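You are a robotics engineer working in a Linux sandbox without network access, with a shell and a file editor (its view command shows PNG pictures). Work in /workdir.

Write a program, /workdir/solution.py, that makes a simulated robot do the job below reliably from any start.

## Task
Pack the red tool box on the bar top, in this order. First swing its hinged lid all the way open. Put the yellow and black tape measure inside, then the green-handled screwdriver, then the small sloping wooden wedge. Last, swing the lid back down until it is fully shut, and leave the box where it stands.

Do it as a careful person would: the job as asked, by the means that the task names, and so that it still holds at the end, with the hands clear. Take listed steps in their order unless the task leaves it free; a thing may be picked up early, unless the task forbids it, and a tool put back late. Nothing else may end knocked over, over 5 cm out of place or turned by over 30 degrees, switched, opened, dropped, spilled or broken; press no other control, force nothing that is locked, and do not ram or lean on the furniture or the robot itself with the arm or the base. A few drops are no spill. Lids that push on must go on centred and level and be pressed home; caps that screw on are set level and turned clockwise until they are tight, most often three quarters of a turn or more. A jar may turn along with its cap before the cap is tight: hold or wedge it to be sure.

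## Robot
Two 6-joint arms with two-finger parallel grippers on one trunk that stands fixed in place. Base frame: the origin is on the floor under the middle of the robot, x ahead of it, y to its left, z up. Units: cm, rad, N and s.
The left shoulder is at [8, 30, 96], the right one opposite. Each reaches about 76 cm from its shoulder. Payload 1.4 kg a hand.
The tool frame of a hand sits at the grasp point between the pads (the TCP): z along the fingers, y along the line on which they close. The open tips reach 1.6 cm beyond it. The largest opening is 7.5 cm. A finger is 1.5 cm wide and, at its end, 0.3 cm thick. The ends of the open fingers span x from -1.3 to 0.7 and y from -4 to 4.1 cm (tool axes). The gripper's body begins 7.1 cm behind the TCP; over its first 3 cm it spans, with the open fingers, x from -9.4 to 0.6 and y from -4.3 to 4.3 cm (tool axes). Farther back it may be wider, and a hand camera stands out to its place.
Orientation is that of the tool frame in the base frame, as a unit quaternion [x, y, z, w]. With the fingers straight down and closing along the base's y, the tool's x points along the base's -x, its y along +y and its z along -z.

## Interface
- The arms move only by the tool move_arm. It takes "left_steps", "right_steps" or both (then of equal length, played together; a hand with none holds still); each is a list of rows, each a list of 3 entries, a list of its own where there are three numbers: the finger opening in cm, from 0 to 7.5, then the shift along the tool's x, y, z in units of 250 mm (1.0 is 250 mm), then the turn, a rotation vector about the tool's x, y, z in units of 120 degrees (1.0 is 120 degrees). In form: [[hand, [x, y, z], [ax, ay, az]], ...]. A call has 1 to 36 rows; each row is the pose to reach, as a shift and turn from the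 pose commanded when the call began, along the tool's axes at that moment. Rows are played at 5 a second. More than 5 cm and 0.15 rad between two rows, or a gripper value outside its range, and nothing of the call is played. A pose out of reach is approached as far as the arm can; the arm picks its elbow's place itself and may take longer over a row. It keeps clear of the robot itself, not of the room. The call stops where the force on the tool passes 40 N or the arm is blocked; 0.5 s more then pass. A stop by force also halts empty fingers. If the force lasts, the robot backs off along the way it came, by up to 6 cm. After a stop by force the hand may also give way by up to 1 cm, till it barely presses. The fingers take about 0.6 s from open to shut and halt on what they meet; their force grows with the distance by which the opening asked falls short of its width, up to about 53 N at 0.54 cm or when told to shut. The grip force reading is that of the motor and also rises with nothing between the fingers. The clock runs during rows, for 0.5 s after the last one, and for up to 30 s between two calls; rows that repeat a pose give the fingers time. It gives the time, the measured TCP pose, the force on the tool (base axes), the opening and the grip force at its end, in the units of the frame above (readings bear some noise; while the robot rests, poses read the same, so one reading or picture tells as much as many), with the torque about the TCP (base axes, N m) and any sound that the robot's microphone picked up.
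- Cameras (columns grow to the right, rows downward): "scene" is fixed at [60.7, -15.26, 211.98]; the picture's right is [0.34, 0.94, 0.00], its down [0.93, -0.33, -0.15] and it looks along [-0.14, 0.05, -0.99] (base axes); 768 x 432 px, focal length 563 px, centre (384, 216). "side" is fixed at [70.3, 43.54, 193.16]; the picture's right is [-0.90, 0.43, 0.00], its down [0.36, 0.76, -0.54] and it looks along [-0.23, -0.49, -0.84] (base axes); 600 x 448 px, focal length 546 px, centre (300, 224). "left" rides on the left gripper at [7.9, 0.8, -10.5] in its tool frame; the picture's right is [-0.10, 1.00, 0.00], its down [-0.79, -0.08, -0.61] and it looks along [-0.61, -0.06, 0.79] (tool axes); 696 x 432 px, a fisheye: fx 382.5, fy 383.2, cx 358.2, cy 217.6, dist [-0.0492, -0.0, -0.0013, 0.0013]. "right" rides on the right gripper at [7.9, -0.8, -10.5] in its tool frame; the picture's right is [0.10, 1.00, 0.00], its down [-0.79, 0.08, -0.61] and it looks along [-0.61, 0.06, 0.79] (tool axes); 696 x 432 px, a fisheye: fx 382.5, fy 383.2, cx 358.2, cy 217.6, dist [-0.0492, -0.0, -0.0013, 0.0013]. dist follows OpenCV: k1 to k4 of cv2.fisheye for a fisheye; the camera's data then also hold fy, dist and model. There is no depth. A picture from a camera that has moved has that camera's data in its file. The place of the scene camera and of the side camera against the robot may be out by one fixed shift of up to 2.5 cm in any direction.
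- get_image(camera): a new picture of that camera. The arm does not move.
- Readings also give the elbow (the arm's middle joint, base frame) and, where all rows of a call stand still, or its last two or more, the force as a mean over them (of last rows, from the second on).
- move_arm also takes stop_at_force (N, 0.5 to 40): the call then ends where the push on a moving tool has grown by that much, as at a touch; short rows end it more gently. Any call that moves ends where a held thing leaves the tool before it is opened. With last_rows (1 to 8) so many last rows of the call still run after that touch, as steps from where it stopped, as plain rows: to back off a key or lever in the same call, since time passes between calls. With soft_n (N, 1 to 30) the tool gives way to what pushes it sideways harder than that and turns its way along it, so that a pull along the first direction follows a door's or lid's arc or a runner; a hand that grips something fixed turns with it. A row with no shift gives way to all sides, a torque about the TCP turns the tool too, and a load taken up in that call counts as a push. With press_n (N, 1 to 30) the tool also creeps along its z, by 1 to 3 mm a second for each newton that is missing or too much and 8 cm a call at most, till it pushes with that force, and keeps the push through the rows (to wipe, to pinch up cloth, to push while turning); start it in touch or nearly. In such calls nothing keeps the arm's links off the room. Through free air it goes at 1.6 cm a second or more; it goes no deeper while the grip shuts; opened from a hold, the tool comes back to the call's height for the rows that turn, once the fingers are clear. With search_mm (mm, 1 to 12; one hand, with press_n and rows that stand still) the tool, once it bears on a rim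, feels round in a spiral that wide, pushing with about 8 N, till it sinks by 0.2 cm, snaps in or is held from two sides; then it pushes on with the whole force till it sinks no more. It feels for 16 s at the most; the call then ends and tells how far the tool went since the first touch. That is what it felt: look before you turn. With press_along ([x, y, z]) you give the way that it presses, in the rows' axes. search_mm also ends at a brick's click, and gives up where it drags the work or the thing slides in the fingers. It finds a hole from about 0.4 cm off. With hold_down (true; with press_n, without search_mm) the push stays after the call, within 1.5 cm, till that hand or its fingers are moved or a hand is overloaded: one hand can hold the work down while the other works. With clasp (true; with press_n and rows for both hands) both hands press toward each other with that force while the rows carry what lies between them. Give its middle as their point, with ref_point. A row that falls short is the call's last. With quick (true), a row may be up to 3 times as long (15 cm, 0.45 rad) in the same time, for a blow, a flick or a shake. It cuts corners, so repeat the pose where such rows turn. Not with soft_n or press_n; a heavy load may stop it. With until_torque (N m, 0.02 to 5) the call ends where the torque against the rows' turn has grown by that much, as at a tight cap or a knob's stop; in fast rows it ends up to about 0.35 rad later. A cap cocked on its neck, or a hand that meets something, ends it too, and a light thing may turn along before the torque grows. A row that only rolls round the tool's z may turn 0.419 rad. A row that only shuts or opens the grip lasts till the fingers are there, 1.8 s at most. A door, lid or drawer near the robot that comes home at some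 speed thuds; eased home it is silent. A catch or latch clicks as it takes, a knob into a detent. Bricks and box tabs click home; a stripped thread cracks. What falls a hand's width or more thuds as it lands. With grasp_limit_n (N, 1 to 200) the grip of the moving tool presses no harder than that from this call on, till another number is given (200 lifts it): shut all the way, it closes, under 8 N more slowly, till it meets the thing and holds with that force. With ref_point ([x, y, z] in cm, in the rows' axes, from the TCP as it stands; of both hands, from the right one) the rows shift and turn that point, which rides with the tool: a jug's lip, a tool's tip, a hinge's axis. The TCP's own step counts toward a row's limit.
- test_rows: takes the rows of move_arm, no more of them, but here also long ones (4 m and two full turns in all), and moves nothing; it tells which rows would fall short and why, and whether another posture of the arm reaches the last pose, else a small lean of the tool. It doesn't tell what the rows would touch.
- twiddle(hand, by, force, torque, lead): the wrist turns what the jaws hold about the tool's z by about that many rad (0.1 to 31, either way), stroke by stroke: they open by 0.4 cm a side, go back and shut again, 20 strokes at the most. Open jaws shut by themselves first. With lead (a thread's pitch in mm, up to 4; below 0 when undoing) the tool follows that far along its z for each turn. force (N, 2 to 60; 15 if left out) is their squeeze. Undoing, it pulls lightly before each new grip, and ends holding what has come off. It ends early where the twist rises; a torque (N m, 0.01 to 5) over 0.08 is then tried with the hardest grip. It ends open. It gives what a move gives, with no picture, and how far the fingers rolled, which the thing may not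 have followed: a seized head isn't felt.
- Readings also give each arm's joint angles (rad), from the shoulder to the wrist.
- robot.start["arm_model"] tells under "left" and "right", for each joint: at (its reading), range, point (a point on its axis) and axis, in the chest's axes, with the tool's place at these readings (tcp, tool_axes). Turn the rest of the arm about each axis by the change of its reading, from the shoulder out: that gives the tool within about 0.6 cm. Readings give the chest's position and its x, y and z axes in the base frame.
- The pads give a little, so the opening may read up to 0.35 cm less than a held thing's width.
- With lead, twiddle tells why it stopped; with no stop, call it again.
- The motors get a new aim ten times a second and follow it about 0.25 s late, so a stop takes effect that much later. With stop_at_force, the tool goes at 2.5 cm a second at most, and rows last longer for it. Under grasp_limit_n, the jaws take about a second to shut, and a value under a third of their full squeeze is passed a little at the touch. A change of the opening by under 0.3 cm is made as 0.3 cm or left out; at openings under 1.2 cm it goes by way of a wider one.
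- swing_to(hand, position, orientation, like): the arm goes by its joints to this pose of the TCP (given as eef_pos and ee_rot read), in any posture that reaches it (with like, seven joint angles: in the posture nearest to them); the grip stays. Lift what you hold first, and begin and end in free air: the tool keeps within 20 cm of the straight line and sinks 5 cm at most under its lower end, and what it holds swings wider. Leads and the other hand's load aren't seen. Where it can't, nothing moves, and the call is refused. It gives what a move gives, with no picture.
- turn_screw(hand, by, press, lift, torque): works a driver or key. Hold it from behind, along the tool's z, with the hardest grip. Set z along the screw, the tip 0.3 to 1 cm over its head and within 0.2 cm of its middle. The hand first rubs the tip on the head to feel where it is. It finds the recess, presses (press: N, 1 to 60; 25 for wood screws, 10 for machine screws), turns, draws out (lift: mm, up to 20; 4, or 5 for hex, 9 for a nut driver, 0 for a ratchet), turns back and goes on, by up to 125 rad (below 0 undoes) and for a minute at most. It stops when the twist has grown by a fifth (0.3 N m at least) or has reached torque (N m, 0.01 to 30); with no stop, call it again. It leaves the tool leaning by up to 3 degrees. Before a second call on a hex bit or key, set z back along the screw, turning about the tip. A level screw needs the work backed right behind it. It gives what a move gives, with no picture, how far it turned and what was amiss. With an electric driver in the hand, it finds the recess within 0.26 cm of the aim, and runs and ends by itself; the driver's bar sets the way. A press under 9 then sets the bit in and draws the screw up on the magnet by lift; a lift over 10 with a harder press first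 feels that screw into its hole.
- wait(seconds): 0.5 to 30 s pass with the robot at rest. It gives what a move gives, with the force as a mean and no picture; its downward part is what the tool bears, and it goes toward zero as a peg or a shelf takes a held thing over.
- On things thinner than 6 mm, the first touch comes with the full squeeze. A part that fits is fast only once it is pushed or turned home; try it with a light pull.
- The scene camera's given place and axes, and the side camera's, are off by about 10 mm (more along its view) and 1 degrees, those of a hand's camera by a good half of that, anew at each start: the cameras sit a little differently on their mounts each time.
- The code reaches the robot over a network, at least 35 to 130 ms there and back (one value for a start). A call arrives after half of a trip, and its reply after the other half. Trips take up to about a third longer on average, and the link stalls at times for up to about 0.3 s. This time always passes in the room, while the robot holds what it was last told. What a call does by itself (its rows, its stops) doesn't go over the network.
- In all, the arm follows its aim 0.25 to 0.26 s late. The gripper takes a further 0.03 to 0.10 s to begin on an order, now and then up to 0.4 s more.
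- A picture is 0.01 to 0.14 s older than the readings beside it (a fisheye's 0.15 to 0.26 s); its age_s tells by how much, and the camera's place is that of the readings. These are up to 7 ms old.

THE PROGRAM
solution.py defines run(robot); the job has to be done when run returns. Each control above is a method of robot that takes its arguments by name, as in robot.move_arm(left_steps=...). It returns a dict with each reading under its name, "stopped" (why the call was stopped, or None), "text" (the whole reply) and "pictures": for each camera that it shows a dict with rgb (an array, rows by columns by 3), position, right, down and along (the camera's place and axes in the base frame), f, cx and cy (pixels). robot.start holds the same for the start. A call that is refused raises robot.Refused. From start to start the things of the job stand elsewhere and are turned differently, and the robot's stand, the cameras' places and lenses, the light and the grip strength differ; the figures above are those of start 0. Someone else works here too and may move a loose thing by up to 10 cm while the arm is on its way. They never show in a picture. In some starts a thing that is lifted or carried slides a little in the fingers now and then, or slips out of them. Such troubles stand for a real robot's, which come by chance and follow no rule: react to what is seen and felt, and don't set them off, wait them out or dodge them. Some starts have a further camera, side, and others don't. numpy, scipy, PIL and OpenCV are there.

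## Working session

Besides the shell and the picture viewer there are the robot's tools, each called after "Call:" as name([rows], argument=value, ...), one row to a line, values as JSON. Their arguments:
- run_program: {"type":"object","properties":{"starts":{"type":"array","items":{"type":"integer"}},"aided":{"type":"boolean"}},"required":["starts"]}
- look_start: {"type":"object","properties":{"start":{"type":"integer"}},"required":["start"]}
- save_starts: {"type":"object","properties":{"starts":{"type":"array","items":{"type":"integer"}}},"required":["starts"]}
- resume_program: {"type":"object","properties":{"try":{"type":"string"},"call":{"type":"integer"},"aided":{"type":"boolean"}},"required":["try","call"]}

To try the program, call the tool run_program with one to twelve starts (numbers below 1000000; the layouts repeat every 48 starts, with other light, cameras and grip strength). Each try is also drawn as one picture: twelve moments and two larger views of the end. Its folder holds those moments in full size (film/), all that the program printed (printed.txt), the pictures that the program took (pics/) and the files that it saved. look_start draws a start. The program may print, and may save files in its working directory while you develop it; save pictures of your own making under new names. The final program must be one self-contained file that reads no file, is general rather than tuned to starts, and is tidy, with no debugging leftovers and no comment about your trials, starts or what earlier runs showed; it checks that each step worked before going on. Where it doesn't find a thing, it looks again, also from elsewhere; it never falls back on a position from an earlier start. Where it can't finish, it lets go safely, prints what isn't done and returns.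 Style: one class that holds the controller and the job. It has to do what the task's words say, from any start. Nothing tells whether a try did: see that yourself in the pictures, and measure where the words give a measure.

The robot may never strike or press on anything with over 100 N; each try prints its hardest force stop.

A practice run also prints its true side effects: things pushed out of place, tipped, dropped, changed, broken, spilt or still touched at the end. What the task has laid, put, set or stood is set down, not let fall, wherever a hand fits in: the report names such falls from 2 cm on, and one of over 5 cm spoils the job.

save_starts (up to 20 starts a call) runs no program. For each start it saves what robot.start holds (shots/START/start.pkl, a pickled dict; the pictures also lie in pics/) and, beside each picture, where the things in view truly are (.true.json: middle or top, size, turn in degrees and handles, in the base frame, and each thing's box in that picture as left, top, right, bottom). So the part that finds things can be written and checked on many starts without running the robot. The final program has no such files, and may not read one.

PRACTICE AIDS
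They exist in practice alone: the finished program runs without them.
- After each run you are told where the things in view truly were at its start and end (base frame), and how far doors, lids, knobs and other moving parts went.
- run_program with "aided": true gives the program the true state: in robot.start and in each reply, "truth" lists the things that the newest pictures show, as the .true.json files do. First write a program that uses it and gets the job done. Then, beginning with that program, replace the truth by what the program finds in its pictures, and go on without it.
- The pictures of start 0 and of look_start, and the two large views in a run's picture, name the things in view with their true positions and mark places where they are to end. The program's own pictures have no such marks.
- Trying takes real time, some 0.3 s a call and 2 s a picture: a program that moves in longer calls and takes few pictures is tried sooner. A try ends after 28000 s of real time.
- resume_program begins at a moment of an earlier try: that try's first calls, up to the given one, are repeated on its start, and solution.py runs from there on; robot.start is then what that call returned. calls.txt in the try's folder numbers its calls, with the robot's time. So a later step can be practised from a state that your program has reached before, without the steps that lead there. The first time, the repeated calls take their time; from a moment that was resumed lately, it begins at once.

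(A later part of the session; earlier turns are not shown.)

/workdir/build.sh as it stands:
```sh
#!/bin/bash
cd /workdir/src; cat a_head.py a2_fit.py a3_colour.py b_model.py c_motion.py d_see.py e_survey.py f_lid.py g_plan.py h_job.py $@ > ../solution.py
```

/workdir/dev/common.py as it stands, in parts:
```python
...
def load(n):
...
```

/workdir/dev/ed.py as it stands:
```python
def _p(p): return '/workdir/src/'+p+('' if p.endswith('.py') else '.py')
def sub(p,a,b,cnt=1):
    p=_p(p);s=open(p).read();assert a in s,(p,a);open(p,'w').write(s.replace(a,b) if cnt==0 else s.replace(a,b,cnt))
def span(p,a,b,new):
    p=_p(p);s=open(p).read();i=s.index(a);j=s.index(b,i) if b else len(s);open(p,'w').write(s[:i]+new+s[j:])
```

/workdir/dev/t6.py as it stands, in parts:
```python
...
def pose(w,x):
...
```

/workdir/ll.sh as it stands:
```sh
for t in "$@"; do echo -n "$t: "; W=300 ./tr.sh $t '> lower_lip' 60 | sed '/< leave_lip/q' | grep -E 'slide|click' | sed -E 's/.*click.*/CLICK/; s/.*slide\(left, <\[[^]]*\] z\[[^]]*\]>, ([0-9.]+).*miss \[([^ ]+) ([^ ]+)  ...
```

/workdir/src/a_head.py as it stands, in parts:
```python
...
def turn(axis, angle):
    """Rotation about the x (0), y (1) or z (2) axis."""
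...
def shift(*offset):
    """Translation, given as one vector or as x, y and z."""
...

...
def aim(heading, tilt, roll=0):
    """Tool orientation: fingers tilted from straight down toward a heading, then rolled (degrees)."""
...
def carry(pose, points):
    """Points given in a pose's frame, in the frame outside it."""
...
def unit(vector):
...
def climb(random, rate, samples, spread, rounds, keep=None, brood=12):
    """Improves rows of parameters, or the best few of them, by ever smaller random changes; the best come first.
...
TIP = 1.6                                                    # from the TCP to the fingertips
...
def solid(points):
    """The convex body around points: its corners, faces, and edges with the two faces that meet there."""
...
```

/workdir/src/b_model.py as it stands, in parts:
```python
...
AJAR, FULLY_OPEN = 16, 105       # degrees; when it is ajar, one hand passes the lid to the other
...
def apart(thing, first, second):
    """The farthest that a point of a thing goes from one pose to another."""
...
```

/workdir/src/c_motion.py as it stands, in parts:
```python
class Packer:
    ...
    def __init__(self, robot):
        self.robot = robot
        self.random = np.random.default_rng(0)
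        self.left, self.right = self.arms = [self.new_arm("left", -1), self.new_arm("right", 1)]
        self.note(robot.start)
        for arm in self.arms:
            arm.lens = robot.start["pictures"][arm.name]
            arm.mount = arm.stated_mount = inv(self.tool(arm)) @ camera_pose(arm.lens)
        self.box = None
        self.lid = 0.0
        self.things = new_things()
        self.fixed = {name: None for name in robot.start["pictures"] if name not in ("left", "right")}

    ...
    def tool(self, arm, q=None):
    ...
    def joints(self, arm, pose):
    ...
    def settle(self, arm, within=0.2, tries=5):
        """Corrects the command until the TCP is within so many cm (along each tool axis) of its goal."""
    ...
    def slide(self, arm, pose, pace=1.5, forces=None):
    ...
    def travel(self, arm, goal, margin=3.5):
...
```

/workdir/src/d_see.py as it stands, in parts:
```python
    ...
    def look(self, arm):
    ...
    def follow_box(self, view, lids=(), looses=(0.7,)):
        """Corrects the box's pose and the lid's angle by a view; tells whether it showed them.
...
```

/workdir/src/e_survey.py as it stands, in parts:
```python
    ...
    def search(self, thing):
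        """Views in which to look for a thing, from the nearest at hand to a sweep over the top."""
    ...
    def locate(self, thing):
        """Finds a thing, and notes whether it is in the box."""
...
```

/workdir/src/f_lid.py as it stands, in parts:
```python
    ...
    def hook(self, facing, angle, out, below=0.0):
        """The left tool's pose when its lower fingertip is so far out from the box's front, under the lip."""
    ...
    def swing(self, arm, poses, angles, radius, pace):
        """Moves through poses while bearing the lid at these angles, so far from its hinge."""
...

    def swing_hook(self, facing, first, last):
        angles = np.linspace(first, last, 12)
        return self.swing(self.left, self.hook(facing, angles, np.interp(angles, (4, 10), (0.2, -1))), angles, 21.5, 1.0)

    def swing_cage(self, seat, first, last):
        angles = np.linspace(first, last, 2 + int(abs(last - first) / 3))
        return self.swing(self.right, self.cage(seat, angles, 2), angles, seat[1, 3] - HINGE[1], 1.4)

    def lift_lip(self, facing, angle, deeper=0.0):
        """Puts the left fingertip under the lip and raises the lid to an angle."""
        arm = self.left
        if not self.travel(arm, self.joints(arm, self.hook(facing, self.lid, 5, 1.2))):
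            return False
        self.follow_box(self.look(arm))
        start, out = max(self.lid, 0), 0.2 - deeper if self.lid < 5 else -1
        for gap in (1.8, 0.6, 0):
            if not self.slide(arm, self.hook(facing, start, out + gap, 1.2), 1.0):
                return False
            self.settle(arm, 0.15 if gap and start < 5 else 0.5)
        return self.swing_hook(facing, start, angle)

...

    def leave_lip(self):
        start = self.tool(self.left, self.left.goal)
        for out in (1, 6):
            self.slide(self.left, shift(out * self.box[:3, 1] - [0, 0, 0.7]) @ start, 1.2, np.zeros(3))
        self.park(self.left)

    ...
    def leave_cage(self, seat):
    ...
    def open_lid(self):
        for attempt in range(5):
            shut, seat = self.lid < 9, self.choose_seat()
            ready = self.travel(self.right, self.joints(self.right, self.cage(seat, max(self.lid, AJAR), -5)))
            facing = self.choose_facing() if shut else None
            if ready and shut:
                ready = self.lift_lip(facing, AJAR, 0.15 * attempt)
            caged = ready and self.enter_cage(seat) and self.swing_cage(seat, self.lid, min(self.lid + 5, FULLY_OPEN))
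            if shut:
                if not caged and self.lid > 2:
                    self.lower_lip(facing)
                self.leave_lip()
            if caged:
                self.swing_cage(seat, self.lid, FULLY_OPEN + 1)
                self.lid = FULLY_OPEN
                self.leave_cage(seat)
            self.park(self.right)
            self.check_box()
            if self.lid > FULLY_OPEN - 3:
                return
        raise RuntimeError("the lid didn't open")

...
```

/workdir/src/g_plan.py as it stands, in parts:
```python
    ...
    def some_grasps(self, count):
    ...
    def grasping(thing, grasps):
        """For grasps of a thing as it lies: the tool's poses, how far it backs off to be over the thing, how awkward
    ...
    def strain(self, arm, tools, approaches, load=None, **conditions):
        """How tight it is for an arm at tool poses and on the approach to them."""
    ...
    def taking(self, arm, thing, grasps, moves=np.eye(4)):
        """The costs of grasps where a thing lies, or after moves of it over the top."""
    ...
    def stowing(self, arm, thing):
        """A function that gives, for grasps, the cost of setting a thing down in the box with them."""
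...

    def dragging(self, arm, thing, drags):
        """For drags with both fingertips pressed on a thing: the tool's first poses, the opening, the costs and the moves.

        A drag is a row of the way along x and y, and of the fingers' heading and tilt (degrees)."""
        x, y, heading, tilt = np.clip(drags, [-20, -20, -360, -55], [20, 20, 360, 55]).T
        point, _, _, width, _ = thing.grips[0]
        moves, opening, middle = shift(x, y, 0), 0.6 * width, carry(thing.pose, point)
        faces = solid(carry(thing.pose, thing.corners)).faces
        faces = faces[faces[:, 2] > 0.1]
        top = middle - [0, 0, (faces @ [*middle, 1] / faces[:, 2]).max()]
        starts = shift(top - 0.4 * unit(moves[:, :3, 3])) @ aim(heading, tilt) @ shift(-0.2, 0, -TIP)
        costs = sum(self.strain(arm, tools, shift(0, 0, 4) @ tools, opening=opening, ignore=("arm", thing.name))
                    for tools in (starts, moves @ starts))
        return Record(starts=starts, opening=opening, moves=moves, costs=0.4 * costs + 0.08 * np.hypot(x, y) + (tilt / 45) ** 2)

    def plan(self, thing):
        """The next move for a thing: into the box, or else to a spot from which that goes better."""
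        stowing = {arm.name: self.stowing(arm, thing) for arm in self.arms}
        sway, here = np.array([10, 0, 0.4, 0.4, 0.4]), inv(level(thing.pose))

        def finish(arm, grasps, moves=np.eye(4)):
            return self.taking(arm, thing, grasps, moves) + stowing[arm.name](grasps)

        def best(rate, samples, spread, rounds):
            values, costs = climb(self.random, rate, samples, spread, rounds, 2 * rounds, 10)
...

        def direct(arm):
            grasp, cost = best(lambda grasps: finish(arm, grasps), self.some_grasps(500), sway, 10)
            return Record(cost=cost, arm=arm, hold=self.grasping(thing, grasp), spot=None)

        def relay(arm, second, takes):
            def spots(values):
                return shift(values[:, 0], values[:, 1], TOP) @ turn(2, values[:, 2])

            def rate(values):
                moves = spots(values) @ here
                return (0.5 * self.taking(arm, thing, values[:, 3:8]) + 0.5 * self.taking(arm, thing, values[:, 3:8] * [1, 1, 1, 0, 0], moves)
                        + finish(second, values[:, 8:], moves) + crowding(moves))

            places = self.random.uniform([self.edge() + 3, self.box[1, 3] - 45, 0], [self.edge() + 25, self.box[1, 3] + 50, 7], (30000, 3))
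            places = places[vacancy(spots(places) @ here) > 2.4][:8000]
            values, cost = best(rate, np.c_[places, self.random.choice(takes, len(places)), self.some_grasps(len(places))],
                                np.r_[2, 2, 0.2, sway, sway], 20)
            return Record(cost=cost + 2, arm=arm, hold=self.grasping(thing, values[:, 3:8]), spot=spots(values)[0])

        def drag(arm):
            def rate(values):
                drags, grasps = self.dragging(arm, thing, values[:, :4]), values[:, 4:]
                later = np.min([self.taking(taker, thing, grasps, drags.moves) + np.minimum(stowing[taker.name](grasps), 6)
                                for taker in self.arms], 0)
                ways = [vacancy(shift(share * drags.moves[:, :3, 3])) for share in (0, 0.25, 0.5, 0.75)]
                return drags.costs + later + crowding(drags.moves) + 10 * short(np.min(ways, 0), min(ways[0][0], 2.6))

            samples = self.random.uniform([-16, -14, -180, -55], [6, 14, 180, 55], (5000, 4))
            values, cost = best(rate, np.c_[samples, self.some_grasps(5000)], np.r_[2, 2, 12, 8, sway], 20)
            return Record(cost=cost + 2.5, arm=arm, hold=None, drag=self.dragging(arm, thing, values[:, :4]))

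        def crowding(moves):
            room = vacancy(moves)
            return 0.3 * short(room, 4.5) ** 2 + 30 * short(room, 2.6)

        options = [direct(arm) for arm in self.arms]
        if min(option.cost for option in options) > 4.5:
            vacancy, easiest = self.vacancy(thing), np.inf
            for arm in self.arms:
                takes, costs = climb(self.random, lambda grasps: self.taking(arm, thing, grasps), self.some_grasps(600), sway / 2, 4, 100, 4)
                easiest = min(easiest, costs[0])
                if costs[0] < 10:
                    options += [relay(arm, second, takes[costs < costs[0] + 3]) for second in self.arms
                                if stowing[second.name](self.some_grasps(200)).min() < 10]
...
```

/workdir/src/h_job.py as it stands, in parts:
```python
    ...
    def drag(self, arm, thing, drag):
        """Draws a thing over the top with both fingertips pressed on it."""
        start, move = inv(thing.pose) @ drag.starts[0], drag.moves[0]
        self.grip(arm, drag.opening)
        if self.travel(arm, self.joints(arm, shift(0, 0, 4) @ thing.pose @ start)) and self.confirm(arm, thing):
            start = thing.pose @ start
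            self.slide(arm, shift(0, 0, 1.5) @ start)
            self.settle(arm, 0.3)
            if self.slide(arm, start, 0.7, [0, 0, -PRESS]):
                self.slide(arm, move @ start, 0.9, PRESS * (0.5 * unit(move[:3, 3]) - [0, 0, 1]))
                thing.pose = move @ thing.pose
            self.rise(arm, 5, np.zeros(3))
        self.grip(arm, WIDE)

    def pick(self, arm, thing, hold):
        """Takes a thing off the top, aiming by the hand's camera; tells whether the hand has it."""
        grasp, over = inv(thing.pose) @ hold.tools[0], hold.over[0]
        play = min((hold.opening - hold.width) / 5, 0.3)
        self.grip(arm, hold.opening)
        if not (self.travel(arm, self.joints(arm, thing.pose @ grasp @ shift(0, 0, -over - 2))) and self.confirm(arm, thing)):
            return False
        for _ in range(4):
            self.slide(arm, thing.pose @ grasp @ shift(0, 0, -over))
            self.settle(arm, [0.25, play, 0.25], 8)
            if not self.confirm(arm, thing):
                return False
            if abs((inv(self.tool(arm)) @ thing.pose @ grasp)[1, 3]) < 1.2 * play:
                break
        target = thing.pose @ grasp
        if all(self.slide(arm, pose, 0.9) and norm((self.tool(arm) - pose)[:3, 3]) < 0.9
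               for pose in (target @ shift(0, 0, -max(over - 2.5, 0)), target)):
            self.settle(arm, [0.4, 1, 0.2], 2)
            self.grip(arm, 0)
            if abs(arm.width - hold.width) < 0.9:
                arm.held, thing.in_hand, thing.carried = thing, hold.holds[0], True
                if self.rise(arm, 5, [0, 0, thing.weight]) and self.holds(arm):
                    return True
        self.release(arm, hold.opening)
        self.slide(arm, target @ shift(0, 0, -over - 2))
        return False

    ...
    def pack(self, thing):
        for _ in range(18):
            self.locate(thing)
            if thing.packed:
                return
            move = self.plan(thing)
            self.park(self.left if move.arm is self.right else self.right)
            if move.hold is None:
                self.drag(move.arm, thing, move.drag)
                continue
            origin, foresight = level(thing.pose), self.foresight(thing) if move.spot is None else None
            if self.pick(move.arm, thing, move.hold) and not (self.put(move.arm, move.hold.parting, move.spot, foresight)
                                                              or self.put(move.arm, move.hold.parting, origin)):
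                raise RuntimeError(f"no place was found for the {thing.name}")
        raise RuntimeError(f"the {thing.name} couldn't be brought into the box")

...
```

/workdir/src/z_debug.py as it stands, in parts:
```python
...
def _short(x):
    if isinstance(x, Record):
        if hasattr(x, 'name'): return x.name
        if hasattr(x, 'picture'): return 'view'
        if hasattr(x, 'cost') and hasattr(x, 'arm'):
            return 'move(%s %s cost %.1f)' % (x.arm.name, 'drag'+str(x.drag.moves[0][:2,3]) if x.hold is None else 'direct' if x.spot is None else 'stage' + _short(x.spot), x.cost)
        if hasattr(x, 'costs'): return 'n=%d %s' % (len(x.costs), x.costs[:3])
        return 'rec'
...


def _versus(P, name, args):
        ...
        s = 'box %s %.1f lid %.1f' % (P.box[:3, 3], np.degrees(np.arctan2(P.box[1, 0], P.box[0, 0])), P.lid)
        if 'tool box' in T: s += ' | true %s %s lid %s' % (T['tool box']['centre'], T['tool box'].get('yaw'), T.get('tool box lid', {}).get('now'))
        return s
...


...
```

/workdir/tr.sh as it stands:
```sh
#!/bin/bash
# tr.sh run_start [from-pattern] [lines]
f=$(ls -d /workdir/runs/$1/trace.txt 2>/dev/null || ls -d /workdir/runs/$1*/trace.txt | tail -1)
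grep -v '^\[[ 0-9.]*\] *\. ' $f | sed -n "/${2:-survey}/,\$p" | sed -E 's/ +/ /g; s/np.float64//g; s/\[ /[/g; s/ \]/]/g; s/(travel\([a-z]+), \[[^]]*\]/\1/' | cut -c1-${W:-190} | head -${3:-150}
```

View /workdir/dev/c.jpg

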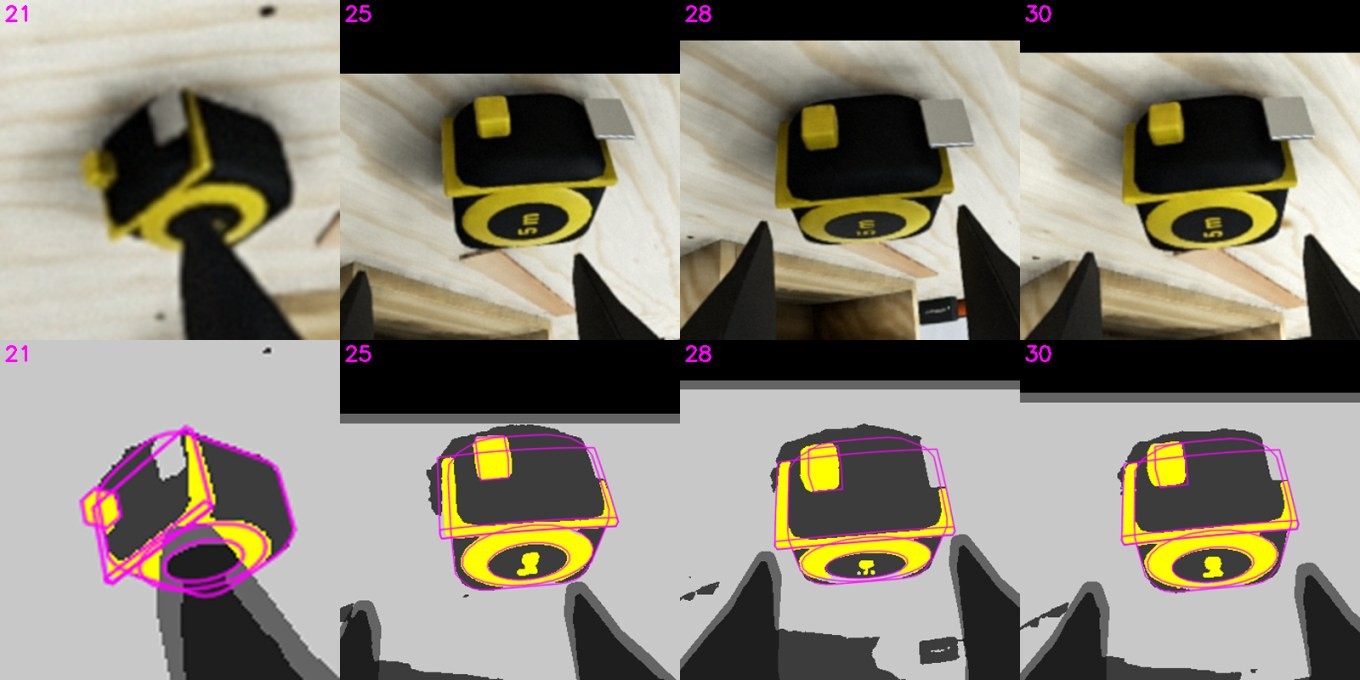

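```bash
cd /workdir; rm -rf old/src_ctx6; cp -r src old/src_ctx6; cd dev; python - <<'E'
from ed import *
span('f_lid','    def swing_hook(self','    def swing_cage(self','''    def swing_hook(self, facing, first, last):
        """Bears the lid from one angle to another; the higher it is, the closer the fingertip keeps to its front."""
        angles = np.linspace(first, last, 12)
        outs = np.interp(angles, sorted((first, last)), (0.2, -0.3)) - self.deeper
        return self.swing(self.left, self.hook(facing, angles, outs), angles, 21.5, 1.0)

''')
span('f_lid','    def lift_lip(self','    def leave_lip(self','''    def aloft(self, arm):
        """How far a hand is over its goal: it rises without a load that it expects, and stays up on what it meets."""
        return self.tool(arm)[2, 3] - self.tool(arm, arm.goal)[2, 3]

    def lift_lip(self, facing, angle):
        """Puts the left fingertip under the lip and raises the lid to an angle; it goes deeper if it feels no weight."""
        arm = self.left
        if not self.travel(arm, self.joints(arm, self.hook(facing, self.lid, 5, 1.2))):
            return False
        self.follow_box(self.look(arm))
        start = max(self.lid, 0)
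        for _ in range(4):
            for out, within in ((2, 0.15), (0.8, 0.15), (0.2 - self.deeper, 0.5)):
                if not self.slide(arm, self.hook(facing, start, out, 1.2), 1.0):
                    return False
                self.settle(arm, within)
            if not self.swing_hook(facing, start, angle):
                return False
            if self.aloft(arm) < 1.1:
                return True
            self.lid, self.deeper = start, min(self.deeper + 0.35, 1.1)
            self.slide(arm, self.hook(facing, angle, 4), 1.0, np.zeros(3))
        return False

    def lower_lip(self, facing):
        """Eases the lid home.  If the fingertip is caught on the rim, it lifts again, tips down and steps outward."""
        arm = self.left
        self.swing_hook(facing, max(self.lid, 5), 4)
        bearing = arm.force
        for out, dip in ((0.6, 0), (1.0, 8), (1.5, 16), (2.1, 20)):
            tipped, out = turn(0, radians(dip)) @ facing, out - self.deeper
            for step in (out - 0.4, out):
                self.slide(arm, self.hook(tipped, 3.5, step), 0.6, bearing)
            self.slide(arm, self.hook(tipped, 0, out, 1.5), 0.4, np.zeros(3))
            if self.aloft(arm) < 0.9:
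                break
        self.lid = 0.0

''')
sub('f_lid','for attempt in range(5):','for _ in range(4):')
sub('f_lid','self.lift_lip(facing, AJAR, 0.15 * attempt)','self.lift_lip(facing, AJAR)')
sub('f_lid','''                self.leave_cage(seat)
                if hooked:
                    self.lower_lip(facing)''','''                left_sees = self.box
                self.leave_cage(seat)
                if hooked:
                    self.box = left_sees
                    self.lower_lip(facing)''')
sub('c_motion' if 'self.lid = 0.0' in open('../src/c_motion.py').read() else 'a_head','        self.lid = 0.0\n','        self.lid = 0.0\n        self.deeper = 0.0\n')
sub('z_debug',"        if 'tool box' in T: s += ' | true","        if name == 'swing_hook': s += ' aloft %.2f' % P.aloft(P.left)\n        if 'tool box' in T: s += ' | true")

span('g_plan','    def dragging(self','    def plan(self','''    def dragging(self, arm, thing, drags, roll):
        """For drags with the fingertips pressed on a thing: the tool's first poses, the opening, the costs and the moves.

        A drag is a row of the way along x and y, and of the fingers' heading and tilt (degrees).  Two tips keep the
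        thing from turning but only hold while they are steep; a hand that is rolled aside drags with one."""
        opening, most = (0, 55) if roll else (0.6 * thing.grips[0][3], 40)
        x, y, heading, tilt = np.clip(drags, [-20, -20, -360, -most], [20, 20, 360, most]).T
        moves, middle = shift(x, y, 0), carry(thing.pose, thing.grips[0][0])
        faces = solid(carry(thing.pose, thing.corners)).faces
        faces = faces[faces[:, 2] > 0.1]
        top = middle - [0, 0, (faces @ [*middle, 1] / faces[:, 2]).max()]
        starts = shift(top - 0.4 * unit(moves[:, :3, 3])) @ aim(heading, tilt, roll) @ shift(-0.2, 0, -TIP)
        costs = sum(self.strain(arm, tools, shift(0, 0, 4) @ tools, opening=opening, ignore=("arm", thing.name))
                    for tools in (starts, moves @ starts))
        return Record(starts=starts, opening=opening, moves=moves,
                      costs=0.4 * costs + 0.08 * np.hypot(x, y) + (tilt / 45) ** 2 + 2 * bool(roll))

''')
sub('g_plan','''    def plan(self, thing):
        """The next move for a thing: into the box, or else to a spot from which that goes better."""''','''    def plan(self, thing, failed):
        """The next move for a thing: into the box, or else to a spot from which that goes better.

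        failed lists the kinds of move that have been tried in vain; each time makes them dearer."""''')
sub('g_plan','''        def direct(arm):''','''        def option(kind, cost, **details):
            return Record(kind=kind, cost=cost + 2 * failed.count(kind), **details)

        def direct(arm):''')
sub('g_plan','return Record(cost=cost, arm=arm, hold=self.grasping(thing, grasp), spot=None)','return option(("direct", arm.name), cost, arm=arm, hold=self.grasping(thing, grasp), spot=None)')
sub('g_plan','return Record(cost=cost + 2, arm=arm, hold=self.grasping(thing, values[:, 3:8]), spot=spots(values)[0])','return option(("relay", arm.name), cost + 2, arm=arm, hold=self.grasping(thing, values[:, 3:8]), spot=spots(values)[0])')
sub('g_plan','        def drag(arm):','        def drag(arm, roll):')
sub('g_plan','self.dragging(arm, thing, values[:, :4]), values[:, 4:]','self.dragging(arm, thing, values[:, :4], roll), values[:, 4:]')
sub('g_plan','return Record(cost=cost + 2.5, arm=arm, hold=None, drag=self.dragging(arm, thing, values[:, :4]))','return option(("drag", arm.name, roll), cost + 2.5, arm=arm, hold=None,\n                          drag=self.dragging(arm, thing, values[:, :4], roll))')
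span('g_plan','        options = [direct(arm)',None,'''        moves = [direct(arm) for arm in self.arms]
        if min(move.cost for move in moves) > 4.5:
            vacancy, easiest = self.vacancy(thing), np.inf
            for arm in self.arms:
                takes, costs = climb(self.random, lambda grasps: self.taking(arm, thing, grasps), self.some_grasps(600), sway / 2, 4, 100, 4)
                easiest = min(easiest, costs[0])
                if costs[0] < 10:
                    moves += [relay(arm, second, takes[costs < costs[0] + 3]) for second in self.arms
                              if stowing[second.name](self.some_grasps(200)).min() < 10]
            if min(move.cost for move in moves) > (7.5 if easiest > 2.5 or len(failed) > 2 else 25):
                nearer = self.left if thing.pose[1, 3] > 0 else self.right
                moves += [drag(nearer, roll) for roll in (0, 90, -90)]
        move = min(moves, key=lambda move: move.cost)
        if move.cost > 45:
            raise RuntimeError(f"the {thing.name} is out of reach")
        return move
''')
sub('h_job','''        for _ in range(18):
            self.locate(thing)
            if thing.packed:
                return
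            move = self.plan(thing)
''','''        tried, before = [], None
        for _ in range(18):
            self.locate(thing)
            if thing.packed:
                return
            if before is None or apart(thing, before, thing.pose) > 3:
                tried, before = [], thing.pose
            move = self.plan(thing, tried)
            tried.append(move.kind)
''')
sub('h_job','"""Draws a thing over the top with both fingertips pressed on it."""','"""Draws a thing over the top with the fingertips pressed on it."""')
sub('z_debug',"'drag'+str(x.drag.moves[0][:2,3])","'drag%d'%x.kind[2]+str(x.drag.moves[0][:2,3])")
E
cd ..; ./build.sh z_debug.py; cat dg.py | head -50
```

```text
#!/usr/bin/env python
import sys,re,glob
for tag in sys.argv[1:]:
  for f in sorted(glob.glob('/workdir/runs/%s*/trace.txt'%tag)):
    out=[];pic=None
    for l in open(f):
        l=re.sub(r' +',' ',l);m=re.search(r'picture (\d+)',l)
        if m: pic=m.group(1)
        if '> pack(' in l: out.append('\n  '+l.split('pack(')[1][:4]+':')
        elif '> shut_lid' in l: out.append('\n  shut:')
        elif '< plan' in l: out.append(re.sub(r'<.*>','',l.split('move(')[1].split(')')[0]).replace(' cost ','').replace('left ','L').replace('right ','R'))
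        elif '= holds' in l:
            m=re.search(r'-> (\w+) w ([\d.]+).*?(?:true-est (\[.*?\]) tilt (\S+) est (\S+))?\s*(\(\d+s cpu\))?$',l)
            v=[round(float(x),1) for x in m.group(3)[1:-1].split()] if m.group(3) else ''
            out.append('H%s(%s%s %s/%s)'%(pic,'' if m.group(1)=='True' else 'LOST ',' '.join(map(str,v)),m.group(4),m.group(5)))
        elif '= sight(' in l and out: out.append(('+' if 'True' in l else '-')+pic)
        elif '= shows_inside' in l and 'True' in l: out.append('in')
        elif '!!' in l and 'None [\'stops so' in l: pass
        elif '!!' in l: out.append('!!'+l.split('!!')[1].strip().replace('move_arm ','').replace('None ','')[:70])
        elif '-> False' in l and not re.search('settle|shows_inside|sight',l): out.append('F:'+re.search(r'[=<] (\w+)',l).group(1))
        elif '> open_lid' in l: out.append('open:')
        elif re.search('< (check_box)|= swing_hook',l):
            m=re.search(r'lid ([-\d.]+) \| true \[([-\d.]+), ([-\d.]+).*lid ([-\d.]+)',l)
            if m: out.append('%s[%s/%s @%s,%s]'%('B' if 'check' in l else 'h',m.group(1),m.group(4),m.group(2),m.group(3)))
        elif 'Error' in l or 'REFUSED' in l: out.append(l.strip())
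    print(f.split('/')[-2],' '.join(out))
```

```bash
cd /workdir; python - <<'E'
s=open('dg.py').read()
s=s.replace("m=re.search(r'lid ([-\\d.]+) \\| true","a=re.search(r' aloft (\\S+)',l);l=re.sub(r' aloft \\S+','',l)\n            if a: out.append('a'+a.group(1))\n            m=re.search(r'lid ([-\\d.]+) \\| true")
open('dg.py','w').write(s)
E
grep -n aloft dg.py
```

```text
23:            a=re.search(r' aloft (\S+)',l);l=re.sub(r' aloft \S+','',l)
```

Call:
run_program(starts=[4026,456789,678912,345678,3002,789123], aided=true)

```text
start 4026: the program ran to its end; ended at 423 s after 187 calls; force stops 0; side effects: none; picture: runs/027_start4026/film.png
truly, at the start (base frame, cm): tool box lid middle [62.9, 19.6, 106.2], turned to -0.0 degrees (shut 0.0, open 105.0); tape measure middle [59.8, 59.6, 91.7], turned -69.0 degrees; tool box middle [63.0, 19.5, 95.6], turned -150.0 degrees; cross head screwdriver middle [47.0, -13.8, 90.8], turned 61.0 degrees; pine wedge middle [48.4, 35.8, 92.0], turned 30.0 degrees; cooler door lock middle [40.1, -27.0, 85.1], turned to 0.0 degrees (shut 90.0, open 0.0); mixer bottle middle [58.0, -22.0, 70.4], turned -50.0 degrees; dishwasher start button middle [40.0, 63.0, 81.9], slid to -0.0 (shut 0.0, open 0.2); tape hook middle [58.1, 54.3, 91.7], slid to -0.0 (shut 0.0, open 60.0); drink can middle [62.9, -30.3, 65.4], turned -90.0 degrees; cooler can door middle [42.2, -26.4, 49.4], turned to 0.0 degrees (shut 0.0, open 100.0); tape measure lock middle [62.6, 55.7, 91.7], slid to 0.0 (shut 0.0, open 1.3); cancel button middle [40.0, 72.5, 81.5], slid to -0.0 (shut 0.0, open 0.2); beer bottle middle [61.1, 12.2, 64.9], turned -90.0 degrees
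truly, at the end (base frame, cm): tool box lid middle [62.9, 19.5, 106.2], turned to -0.0 degrees (shut 0.0, open 105.0); tape measure middle [54.0, 10.3, 92.1], turned -86.0 degrees; tool box middle [63.0, 19.4, 95.6], turned -150.0 degrees; cross head screwdriver middle [59.1, 15.4, 91.2], turned 180.0 degrees; pine wedge middle [61.6, 21.0, 92.4], turned 14.0 degrees; cooler door lock middle [40.1, -27.0, 85.1], turned to 0.0 degrees (shut 90.0, open 0.0); dishwasher start button middle [40.0, 63.0, 81.9], slid to -0.0 (shut 0.0, open 0.2)
truly, parts that move: tool box lid turns from 0 (shut) to 105 (open) degrees: -0 at the start, -0 to 105 on the way, -0 at the end; cooler door lock turns from 90 (shut) to 0 (open) degrees: 0 at the start, 0 to 0 on the way, 0 at the end; dishwasher start button slides from 0 (shut) to 2 (open) mm: -0 at the start, -0 to -0 on the way, -0 at the end; tape hook slides from 0 (shut) to 600 (open) mm: -0 at the start, -0 to -0 on the way, -0 at the end; cooler can door turns from 0 (shut) to 100 (open) degrees: 0 at the start, 0 to 0 on the way, 0 at the end; tape measure lock slides from 0 (shut) to 13 (open) mm: 0 at the start, 0 to 0.2 on the way, 0 at the end; cancel button slides from 0 (shut) to 2 (open) mm: -0 at the start, -0 to -0 on the way, -0 at the end; rinse program button slides from 0 (shut) to 2 (open) mm: -0 at the start, -0 to -0 on the way, -0 at the end
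Done: the box is packed and shut.
calls 187 clock 423 cpu 82

start 456789: the program ran to its end; ended at 421 s after 196 calls; force stops 0; side effects: none; picture: runs/027_start456789/film.png
truly, at the start (base frame, cm): tool box lid middle [57.9, 7.1, 106.2], turned to -0.0 degrees (shut 0.0, open 105.0); tape measure middle [49.0, 37.9, 91.7], turned -15.0 degrees; tool box middle [58.0, 7.0, 95.6], turned -150.0 degrees; cross head screwdriver middle [42.4, -23.9, 90.8], turned 134.0 degrees; pine wedge middle [43.4, 23.3, 92.0], turned 30.0 degrees; tape hook middle [52.3, 33.4, 91.7], slid to -0.0 (shut 0.0, open 60.0); dishwasher start button middle [35.0, 53.0, 81.9], slid to -0.0 (shut 0.0, open 0.2); tape measure lock middle [53.8, 37.9, 91.7], slid to 0.0 (shut 0.0, open 1.3); cancel button middle [35.0, 62.5, 81.5], slid to -0.0 (shut 0.0, open 0.2); cooler can door middle [37.2, -36.4, 49.4], turned to 0.0 degrees (shut 0.0, open 100.0); cooler top wine rack middle [64.4, -7.2, 71.0], slid to 0.0 (shut 0.0, open 30.0)
truly, at the end (base frame, cm): tool box lid middle [57.9, 7.0, 106.2], turned to -0.0 degrees (shut 0.0, open 105.0); tape measure middle [66.8, 12.4, 92.1], turned 11.0 degrees; tool box middle [58.0, 6.9, 95.6], turned -150.0 degrees; cross head screwdriver middle [51.3, 8.9, 91.2], turned -156.0 degrees; pine wedge middle [55.4, 4.8, 92.4], turned 1.0 degrees; cooler door lock middle [35.1, -37.0, 85.1], turned to 0.0 degrees (shut 90.0, open 0.0)
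truly, parts that move: tool box lid turns from 0 (shut) to 105 (open) degrees: -0 at the start, -0 to 105 on the way, -0 at the end; tape hook slides from 0 (shut) to 600 (open) mm: -0 at the start, -0 to -0 on the way, -0 at the end; dishwasher start button slides from 0 (shut) to 2 (open) mm: -0 at the start, -0 to -0 on the way, -0 at the end; tape measure lock slides from 0 (shut) to 13 (open) mm: 0 at the start, 0 to 0 on the way, 0 at the end; cancel button slides from 0 (shut) to 2 (open) mm: -0 at the start, -0 to -0 on the way, -0 at the end; cooler can door turns from 0 (shut) to 100 (open) degrees: 0 at the start, 0 to 0 on the way, 0 at the end; cooler top wine rack slides from 0 (shut) to 300 (open) mm: 0 at the start, 0 to 0 on the way, 0 at the end; cooler door lock turns from 90 (shut) to 0 (open) degrees: 0 at the start, 0 to 0 on the way, 0 at the end
Done: the box is packed and shut.
calls 196 clock 421 cpu 74

start 678912: the program ran to its end; ended at 417 s after 180 calls; force stops 0; side effects: none; picture: runs/027_start678912/film.png
truly, at the start (base frame, cm): tool box lid middle [52.9, -6.2, 106.2], turned to -0.0 degrees (shut 0.0, open 105.0); tape measure middle [37.5, 29.4, 91.7], turned 143.0 degrees; tool box middle [53.0, -6.3, 95.6], turned -150.0 degrees; cross head screwdriver middle [56.5, -47.1, 90.8], turned -34.0 degrees; pine wedge middle [38.4, 10.0, 92.0], turned 30.0 degrees; tape measure lock middle [33.1, 31.2, 91.7], slid to 0.0 (shut 0.0, open 1.3); tape hook middle [36.2, 34.8, 91.7], slid to -0.0 (shut 0.0, open 60.0); cooler door lock middle [30.1, -52.0, 85.1], turned to 0.0 degrees (shut 90.0, open 0.0); dishwasher start button middle [30.0, 38.0, 81.9], slid to -0.0 (shut 0.0, open 0.2); cancel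 button middle [30.0, 47.5, 81.5], slid to -0.0 (shut 0.0, open 0.2); rinse program button middle [30.0, 52.5, 81.5], slid to -0.0 (shut 0.0, open 0.2); rapid program button middle [30.0, 54.8, 81.5], slid to -0.0 (shut 0.0, open 0.2); glass program button middle [30.0, 57.2, 81.5], slid to -0.0 (shut 0.0, open 0.2); pine lath middle [58.8, 47.5, 89.7], turned -97.0 degrees; eco program button middle [30.0, 59.5, 81.5], slid to -0.0 (shut 0.0, open 0.2); normal program button middle [30.0, 61.8, 81.5], slid to -0.0 (shut 0.0, open 0.2)
truly, at the end (base frame, cm): tool box lid middle [52.9, -6.2, 106.2], turned to -0.0 degrees (shut 0.0, open 105.0); tape measure middle [59.3, -2.1, 92.1], turned -173.0 degrees; tool box middle [53.0, -6.3, 95.6], turned -150.0 degrees; cross head screwdriver middle [60.6, -7.7, 91.2], turned 25.0 degrees; pine wedge middle [48.8, -6.5, 92.4], turned 21.0 degrees; cooler door lock middle [30.1, -52.0, 85.1], turned to 0.0 degrees (shut 90.0, open 0.0); pine lath middle [58.8, 47.5, 89.7], turned -97.0 degrees; half driven screw middle [71.2, 27.6, 104.1], slid to 0.96 (shut 0.0, open 1.6)
truly, parts that move: tool box lid turns from 0 (shut) to 105 (open) degrees: -0 at the start, -0 to 105 on the way, -0 at the end; tape measure lock slides from 0 (shut) to 13 (open) mm: 0 at the start, 0 to 0 on the way, 0 at the end; tape hook slides from 0 (shut) to 600 (open) mm: -0 at the start, -0 to -0 on the way, -0 at the end; cooler door lock turns from 90 (shut) to 0 (open) degrees: 0 at the start, 0 to 0 on the way, 0 at the end; dishwasher start button slides from 0 (shut) to 2 (open) mm: -0 at the start, -0 to -0 on the way, -0 at the end; cancel button slides from 0 (shut) to 2 (open) mm: -0 at the start, -0 to -0 on the way, -0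 at the end; rinse program button slides from 0 (shut) to 2 (open) mm: -0 at the start, -0 to -0 on the way, -0 at the end; rapid program button slides from 0 (shut) to 2 (open) mm: -0 at the start, -0 to -0 on the way, -0 at the end
Done: the box is packed and shut.
calls 180 clock 416 cpu 77

start 345678: the program ran to its end; ended at 423 s after 191 calls; force stops 0; side effects: none; picture: runs/027_start345678/film.png
truly, at the start (base frame, cm): tool box lid middle [57.9, 5.8, 106.2], turned to -0.0 degrees (shut 0.0, open 105.0); tape measure middle [53.3, 33.1, 91.7], turned -57.0 degrees; tool box middle [58.0, 5.7, 95.6], turned -150.0 degrees; cross head screwdriver middle [51.4, -30.5, 90.8], turned -90.0 degrees; pine wedge middle [43.4, 22.0, 92.0], turned 30.0 degrees; cooler door lock middle [35.1, -27.0, 85.1], turned to 0.0 degrees (shut 90.0, open 0.0); tape hook middle [52.7, 27.6, 91.7], slid to -0.0 (shut 0.0, open 60.0); tape measure lock middle [56.8, 29.9, 91.7], slid to 0.0 (shut 0.0, open 1.3); mixer bottle middle [53.0, -22.0, 70.4], turned -50.0 degrees; dishwasher start button middle [35.0, 63.0, 81.9], slid to -0.0 (shut 0.0, open 0.2); drink can middle [57.9, -30.3, 65.4], turned -90.0 degrees; cooler can door middle [37.2, -26.4, 49.4], turned to 0.0 degrees (shut 0.0, open 100.0)
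truly, at the end (base frame, cm): tool box lid middle [57.9, 5.8, 106.2], turned to -0.0 degrees (shut 0.0, open 105.0); tape measure middle [66.6, 10.8, 92.1], turned 11.0 degrees; tool box middle [58.0, 5.7, 95.6], turned -150.0 degrees; cross head screwdriver middle [56.1, -1.8, 91.2], turned -142.0 degrees; pine wedge middle [55.4, 5.4, 92.4], turned 14.0 degrees; cooler door lock middle [35.1, -27.0, 85.1], turned to 0.0 degrees (shut 90.0, open 0.0)
truly, parts that move: tool box lid turns from 0 (shut) to 105 (open) degrees: -0 at the start, -0 to 105 on the way, -0 at the end; cooler door lock turns from 90 (shut) to 0 (open) degrees: 0 at the start, 0 to 0 on the way, 0 at the end; tape hook slides from 0 (shut) to 600 (open) mm: -0 at the start, -0 to -0 on the way, -0 at the end; tape measure lock slides from 0 (shut) to 13 (open) mm: 0 at the start, 0 to 0 on the way, 0 at the end; dishwasher start button slides from 0 (shut) to 2 (open) mm: -0 at the start, -0 to -0 on the way, -0 at the end; cooler can door turns from 0 (shut) to 100 (open) degrees: 0 at the start, 0 to 0 on the way, 0 at the end; cancel button slides from 0 (shut) to 2 (open) mm: -0 at the start, -0 to -0 on the way, -0 at the end; half driven screw slides from 0 (shut) to 16 (open) mm: 9.6 at the start, 9.6 to 9.6 on the way, 9.6 at the end
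Done: the box is packed and shut.
calls 191 clock 423 cpu 75

start 3002: the program ran to its end; ended at 591 s after 265 calls; force stops 0; side effects: none; picture: runs/027_start3002/film.png
truly, at the start (base frame, cm): tool box lid middle [67.9, -8.1, 106.2], turned to -0.0 degrees (shut 0.0, open 105.0); tape measure middle [51.2, 31.4, 91.7], turned -107.0 degrees; tool box middle [68.0, -8.2, 95.6], turned -150.0 degrees; cross head screwdriver middle [75.7, -38.2, 90.8], turned -33.0 degrees; pine wedge middle [53.4, 8.1, 92.0], turned 30.0 degrees; dishwasher start button middle [45.0, 33.0, 81.9], slid to -0.0 (shut 0.0, open 0.2); tape measure lock middle [50.9, 26.6, 91.7], slid to 0.0 (shut 0.0, open 1.3); rinse program button middle [45.0, 47.5, 81.5], slid to -0.0 (shut 0.0, open 0.2); rapid program button middle [45.0, 49.8, 81.5], slid to -0.0 (shut 0.0, open 0.2); glass program button middle [45.0, 52.2, 81.5], slid to -0.0 (shut 0.0, open 0.2); cooler door lock middle [45.1, -57.0, 85.1], turned to 0.0 degrees (shut 90.0, open 0.0); eco program button middle [45.0, 54.5, 81.5], slid to -0.0 (shut 0.0, open 0.2); normal program button middle [45.0, 56.8, 81.5], slid to -0.0 (shut 0.0, open 0.2); heavy program button middle [45.0, 59.2, 81.5], slid to -0.0 (shut 0.0, open 0.2); cooler top wine rack middle [74.4, -27.2, 71.0], slid to 0.0 (shut 0.0, open 30.0); beer bottle middle [66.1, -17.8, 64.9], turned -90.0 degrees
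truly, at the end (base frame, cm): tool box lid middle [68.1, -8.2, 106.2], turned to -0.0 degrees (shut 0.0, open 105.0); tape measure middle [68.3, -6.2, 92.1], turned -152.0 degrees; tool box middle [68.1, -8.3, 95.6], turned -150.0 degrees; cross head screwdriver middle [75.7, -9.4, 91.2], turned 41.0 degrees; pine wedge middle [59.8, -15.9, 92.4], turned -55.0 degrees; dishwasher start button middle [45.0, 33.0, 81.9], slid to -0.0 (shut 0.0, open 0.2); cancel button middle [45.0, 42.5, 81.5], slid to -0.0 (shut 0.0, open 0.2); rinse program button middle [45.0, 47.5, 81.5], slid to -0.0 (shut 0.0, open 0.2); rapid program button middle [45.0, 49.8, 81.5], slid to -0.0 (shut 0.0, open 0.2); cooler door lock middle [45.1, -57.0, 85.1], turned to 0.0 degrees (shut 90.0, open 0.0); glass program button middle [45.0, 52.2, 81.5], slid to -0.0 (shut 0.0, open 0.2); eco program button middle [45.0, 54.5, 81.5], slid to -0.0 (shut 0.0, open 0.2); normal program button middle [45.0, 56.8, 81.5], slid to -0.0 (shut 0.0, open 0.2); heavy program button middle [45.0, 59.2, 81.5], slid to -0.0 (shut 0.0, open 0.2)
truly, parts that move: tool box lid turns from 0 (shut) to 105 (open) degrees: -0 at the start, -0 to 105 on the way, -0 at the end; dishwasher start button slides from 0 (shut) to 2 (open) mm: -0 at the start, -0 to -0 on the way, -0 at the end; tape measure lock slides from 0 (shut) to 13 (open) mm: 0 at the start, 0 to 0 on the way, 0 at the end; rinse program button slides from 0 (shut) to 2 (open) mm: -0 at the start, -0 to -0 on the way, -0 at the end; rapid program button slides from 0 (shut) to 2 (open) mm: -0 at the start, -0 to -0 on the way, -0 at the end; glass program button slides from 0 (shut) to 2 (open) mm: -0 at the start, -0 to -0 on the way, -0 at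 the end; cooler door lock turns from 90 (shut) to 0 (open) degrees: 0 at the start, 0 to 0 on the way, 0 at the end; eco program button slides from 0 (shut) to 2 (open) mm: -0 at the start, -0 to -0 on the way, -0 at the end
Done: the box is packed and shut.
calls 265 clock 590 cpu 130

start 789123: the program ran to its end; ended at 520 s after 228 calls; force stops 0; side effects: none; picture: runs/027_start789123/film.png
truly, at the start (base frame, cm): tool box lid middle [67.9, -10.8, 106.2], turned to -0.0 degrees (shut 0.0, open 105.0); tape measure middle [55.5, 28.8, 91.7], turned 142.0 degrees; tool box middle [68.0, -10.9, 95.6], turned -150.0 degrees; cross head screwdriver middle [73.2, -41.3, 90.8], turned -3.0 degrees; pine wedge middle [53.4, 5.4, 92.0], turned 30.0 degrees; dishwasher start button middle [45.0, 33.0, 81.9], slid to -0.0 (shut 0.0, open 0.2); tape measure lock middle [51.1, 30.7, 91.7], slid to 0.0 (shut 0.0, open 1.3); cancel button middle [45.0, 42.5, 81.5], slid to -0.0 (shut 0.0, open 0.2); tape hook middle [54.3, 34.2, 91.7], slid to -0.0 (shut 0.0, open 60.0); rinse program button middle [45.0, 47.5, 81.5], slid to -0.0 (shut 0.0, open 0.2); rapid program button middle [45.0, 49.8, 81.5], slid to -0.0 (shut 0.0, open 0.2); glass program button middle [45.0, 52.2, 81.5], slid to -0.0 (shut 0.0, open 0.2); eco program button middle [45.0, 54.5, 81.5], slid to -0.0 (shut 0.0, open 0.2); cooler door lock middle [45.1, -57.0, 85.1], turned to 0.0 degrees (shut 90.0, open 0.0); normal program button middle [45.0, 56.8, 81.5], slid to -0.0 (shut 0.0, open 0.2); heavy program button middle [45.0, 59.2, 81.5], slid to -0.0 (shut 0.0, open 0.2)
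truly, at the end (base frame, cm): tool box lid middle [68.3, -11.1, 106.2], turned to -0.0 degrees (shut 0.0, open 105.0); tape measure middle [70.6, -14.8, 92.1], turned -172.0 degrees; tool box middle [68.3, -11.2, 95.6], turned -150.0 degrees; cross head screwdriver middle [72.1, -3.0, 91.2], turned 25.0 degrees; pine wedge middle [60.1, -18.1, 92.4], turned -61.0 degrees; dishwasher start button middle [45.0, 33.0, 81.9], slid to -0.0 (shut 0.0, open 0.2); cancel button middle [45.0, 42.5, 81.5], slid to -0.0 (shut 0.0, open 0.2); rinse program button middle [45.0, 47.5, 81.5], slid to -0.0 (shut 0.0, open 0.2); rapid program button middle [45.0, 49.8, 81.5], slid to -0.0 (shut 0.0, open 0.2); glass program button middle [45.0, 52.2, 81.5], slid to -0.0 (shut 0.0, open 0.2); cooler door lock middle [45.1, -57.0, 85.1], turned to 0.0 degrees (shut 90.0, open 0.0); eco program button middle [45.0, 54.5, 81.5], slid to -0.0 (shut 0.0, open 0.2); normal program button middle [45.0, 56.8, 81.5], slid to -0.0 (shut 0.0, open 0.2); heavy program button middle [45.0, 59.2, 81.5], slid to -0.0 (shut 0.0, open 0.2)
truly, parts that move: tool box lid turns from 0 (shut) to 105 (open) degrees: -0 at the start, -0 to 105 on the way, -0 at the end; dishwasher start button slides from 0 (shut) to 2 (open) mm: -0 at the start, -0 to -0 on the way, -0 at the end; tape measure lock slides from 0 (shut) to 13 (open) mm: 0 at the start, 0 to 0 on the way, 0 at the end; cancel button slides from 0 (shut) to 2 (open) mm: -0 at the start, -0 to -0 on the way, -0 at the end; tape hook slides from 0 (shut) to 600 (open) mm: -0 at the start, -0 to -0 on the way, -0 at the end; rinse program button slides from 0 (shut) to 2 (open) mm: -0 at the start, -0 to -0 on the way, -0 at the end; rapid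 program button slides from 0 (shut) to 2 (open) mm: -0 at the start, -0 to -0 on the way, -0 at the end; glass program button slides from 0 (shut) to 2 (open) mm: -0 at the start, -0 to -0 on the way, -0 at the end
Done: the box is packed and shut.
calls 228 clock 520 cpu 100
```

```bash
cd /workdir; ./dg.py 027 | sed -E 's/H[0-9]+\([^L)]*\) ?//g'; for t in $(ls runs | grep 027); do bash ll.sh $t; done
```

```text
027_start3002 open: a-0.41 h[16.0/13.5 @68.1,-8.3] B[105.1/105.0 @68.1,-8.3] 
  tape: -21 -22 +23 Lstage4.2 +24 +25 +29 Rdirect1.8 +30 +31 +32 +33 -37 -38 -39 -40 in 
  scre: +41 Rdirect9.6 +42 +43 F:pick +44 Rstage7.8 +45 +46 +50 Rdirect2.9 +51 +52 -56 -57 -58 -59 in 
  wedg: +60 Rstage4.8 +61 +62 +66 Rdirect1.8 +67 +68 +72 
  shut: B[104.0/105.0 @68.1,-8.3] a0.45 h[19.0/19.8 @68.1,-8.3] a0.63 h[4.0/5.3 @68.1,-8.3] !!['heard: click'] B[0.0/-0.0 @68.1,-8.3]
027_start345678 open: a1.98 h[16.0/-0.0 @58.0,5.7] a-0.18 h[16.0/14.5 @58.0,5.7] B[105.9/105.0 @58.0,5.7] 
  tape: +21 Ldirect0.4 +22 +23 +24 -28 -29 -30 in 
  scre: +31 Rdirect1.9 +32 +33 -37 -38 -39 +40 
  wedg: +41 Ldirect0.5 +42 +43 -47 -48 -49 +50 
  shut: B[105.2/105.0 @58.0,5.7] a0.32 h[19.0/19.5 @58.0,5.7] a0.52 h[4.0/5.0 @58.0,5.7] !!['heard: click'] B[0.1/-0.0 @58.0,5.7]
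027_start4026 open: a0.18 h[16.0/15.2 @63.0,19.5] B[105.4/105.0 @63.0,19.5] 
  tape: +21 Ldrag-90[-15.98 -19.07]11.2 +22 +23 Ldirect3.2 +24 +25 +29 
  scre: +30 Ldirect3.0 +31 +32 -36 -37 -38 -39 +40 
  wedg: +41 Ldirect0.9 +42 +43 -47 -48 -49 in 
  shut: B[105.4/105.0 @63.0,19.5] a0.46 h[19.0/18.5 @63.0,19.5] a0.71 h[4.0/4.6 @63.0,19.4] !!['heard: click'] B[0.0/-0.0 @63.0,19.4]
027_start456789 open: a0.37 h[16.0/15.4 @58.0,7.0] B[105.1/105.0 @58.0,6.9] 
  tape: +21 Ldirect0.5 +22 +23 +24 -28 -29 -30 in 
  scre: +31 Rdirect1.4 +32 +33 -37 -38 -39 -40 +41 
  wedg: +42 Ldirect0.6 +43 +44 -48 -49 -50 -51 +52 
  shut: B[105.6/105.0 @58.0,6.9] a0.24 h[19.0/18.9 @58.0,6.9] a0.76 h[4.0/5.6 @58.0,6.9] !!['heard: click'] B[-0.0/-0.0 @58.0,6.9]
027_start678912 open: a0.16 h[16.0/15.3 @53.0,-6.3] B[104.5/105.0 @53.0,-6.3] 
  tape: +21 Ldirect2.1 +22 +23 -27 in 
  scre: +28 Rdirect0.3 +29 +30 -34 in 
  wedg: +35 Rdirect0.4 +36 +37 +41 
  shut: B[105.8/105.0 @53.0,-6.3] a0.57 h[19.0/19.4 @53.0,-6.3] a0.74 h[4.0/5.2 @53.0,-6.3] !!['heard: click'] B[-0.0/-0.0 @53.0,-6.3]
027_start789123 open: a-0.66 h[16.0/12.8 @68.3,-11.2] B[106.0/105.0 @68.3,-11.2] 
  tape: +21 Lstage4.5 +22 +23 +27 Rdirect2.1 +28 +29 +30 -34 -35 -36 -37 in 
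  scre: +38 Rdirect6.3 +39 +40 -44 -45 -46 +47 
  wedg: +48 Rstage5.3 +49 +50 F:travel +54 Rdirect2.2 +55 +56 -60 in 
  shut: B[105.8/105.0 @68.3,-11.2] a0.59 h[19.0/20.0 @68.3,-11.2] a0.58 h[4.0/5.0 @68.3,-11.2] !!['heard: click'] B[-0.3/-0.0 @68.3,-11.2]
027_start3002: 0.60:y-0.68,lid4.9 0.60:y-0.26,lid2.9 CLICK 0.40:y-0.23,lid-0.0 1.20:y0.26,lid-0.0 1.20:y0.25,lid-0.0 
027_start345678: 0.60:y-0.51,lid4.5 0.60:y-0.51,lid4.2 CLICK 0.40:y-0.21,lid-0.0 1.20:y-0.21,lid-0.0 1.20:y-0.15,lid-0.0 
027_start4026: 0.60:y-0.76,lid4.1 0.60:y-0.46,lid3.3 CLICK 0.40:y-0.09,lid-0.0 1.20:y-0.11,lid-0.0 1.20:y-0.21,lid-0.0 
027_start456789: 0.60:y-0.76,lid5.0 0.60:y-0.59,lid4.5 CLICK 0.40:y-2.52,lid-0.0 0.60:y-2.81,lid-0.0 0.60:y-2.99,lid-0.0 0.40:y-0.34,lid-0.0 1.20:y-0.4,lid-0.0 1.20:y-0.3,lid-0.0 
027_start678912: 0.60:y-0.73,lid4.7 CLICK 0.60:y-3.08,lid-0.0 0.40:y-0.36,lid-0.0 1.20:y-0.42,lid-0.0 1.20:y-0.56,lid-0.0 
027_start789123: 0.60:y-0.81,lid4.9 0.60:y-0.34,lid3.6 CLICK 0.40:y-0.81,lid-0.0 1.20:y0.39,lid-0.0 1.20:y0.21,lid-0.0 
```

```bash
cd /workdir/dev; cat > t30.py <<'E'
import pickle,glob,sys,numpy as np
for f in sorted(sum([glob.glob('/workdir/runs/%s*/log.pkl'%t) for t in sys.argv[1:]],[])):
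    d=pickle.load(open(f,'rb'));out=[]
    for name,key in (('tape measure','tape measure'),('screwdriver','cross head screwdriver'),('wedge','pine wedge')):
        last=None
        for i,e in enumerate(d['log']):
            T=e['truth'].get(key)
            if not T: continue
            c=np.array(T['centre'])
            if last is not None and np.linalg.norm(c-last)>1 and not e['state']['things'][name]['carried']: out.append('%s pic %d %s'%(name,i,(c-last).round(1)))
            last=c
    print(f.split('/')[-2],out) if out else 0
E
python t30.py 02 015 018 019; grep -l "LOST\|left the" ../runs/02*/trace.txt; grep -h "holds" ../runs/02*/trace.txt | grep -c False
```

```text
0Traceback (most recent call last):
  File "/workdir/dev/t30.py", line 6, in <module>
    for i,e in enumerate(d['log']):
                         ~^^^^^^^
TypeError: list indices must be integers or slices, not str
```

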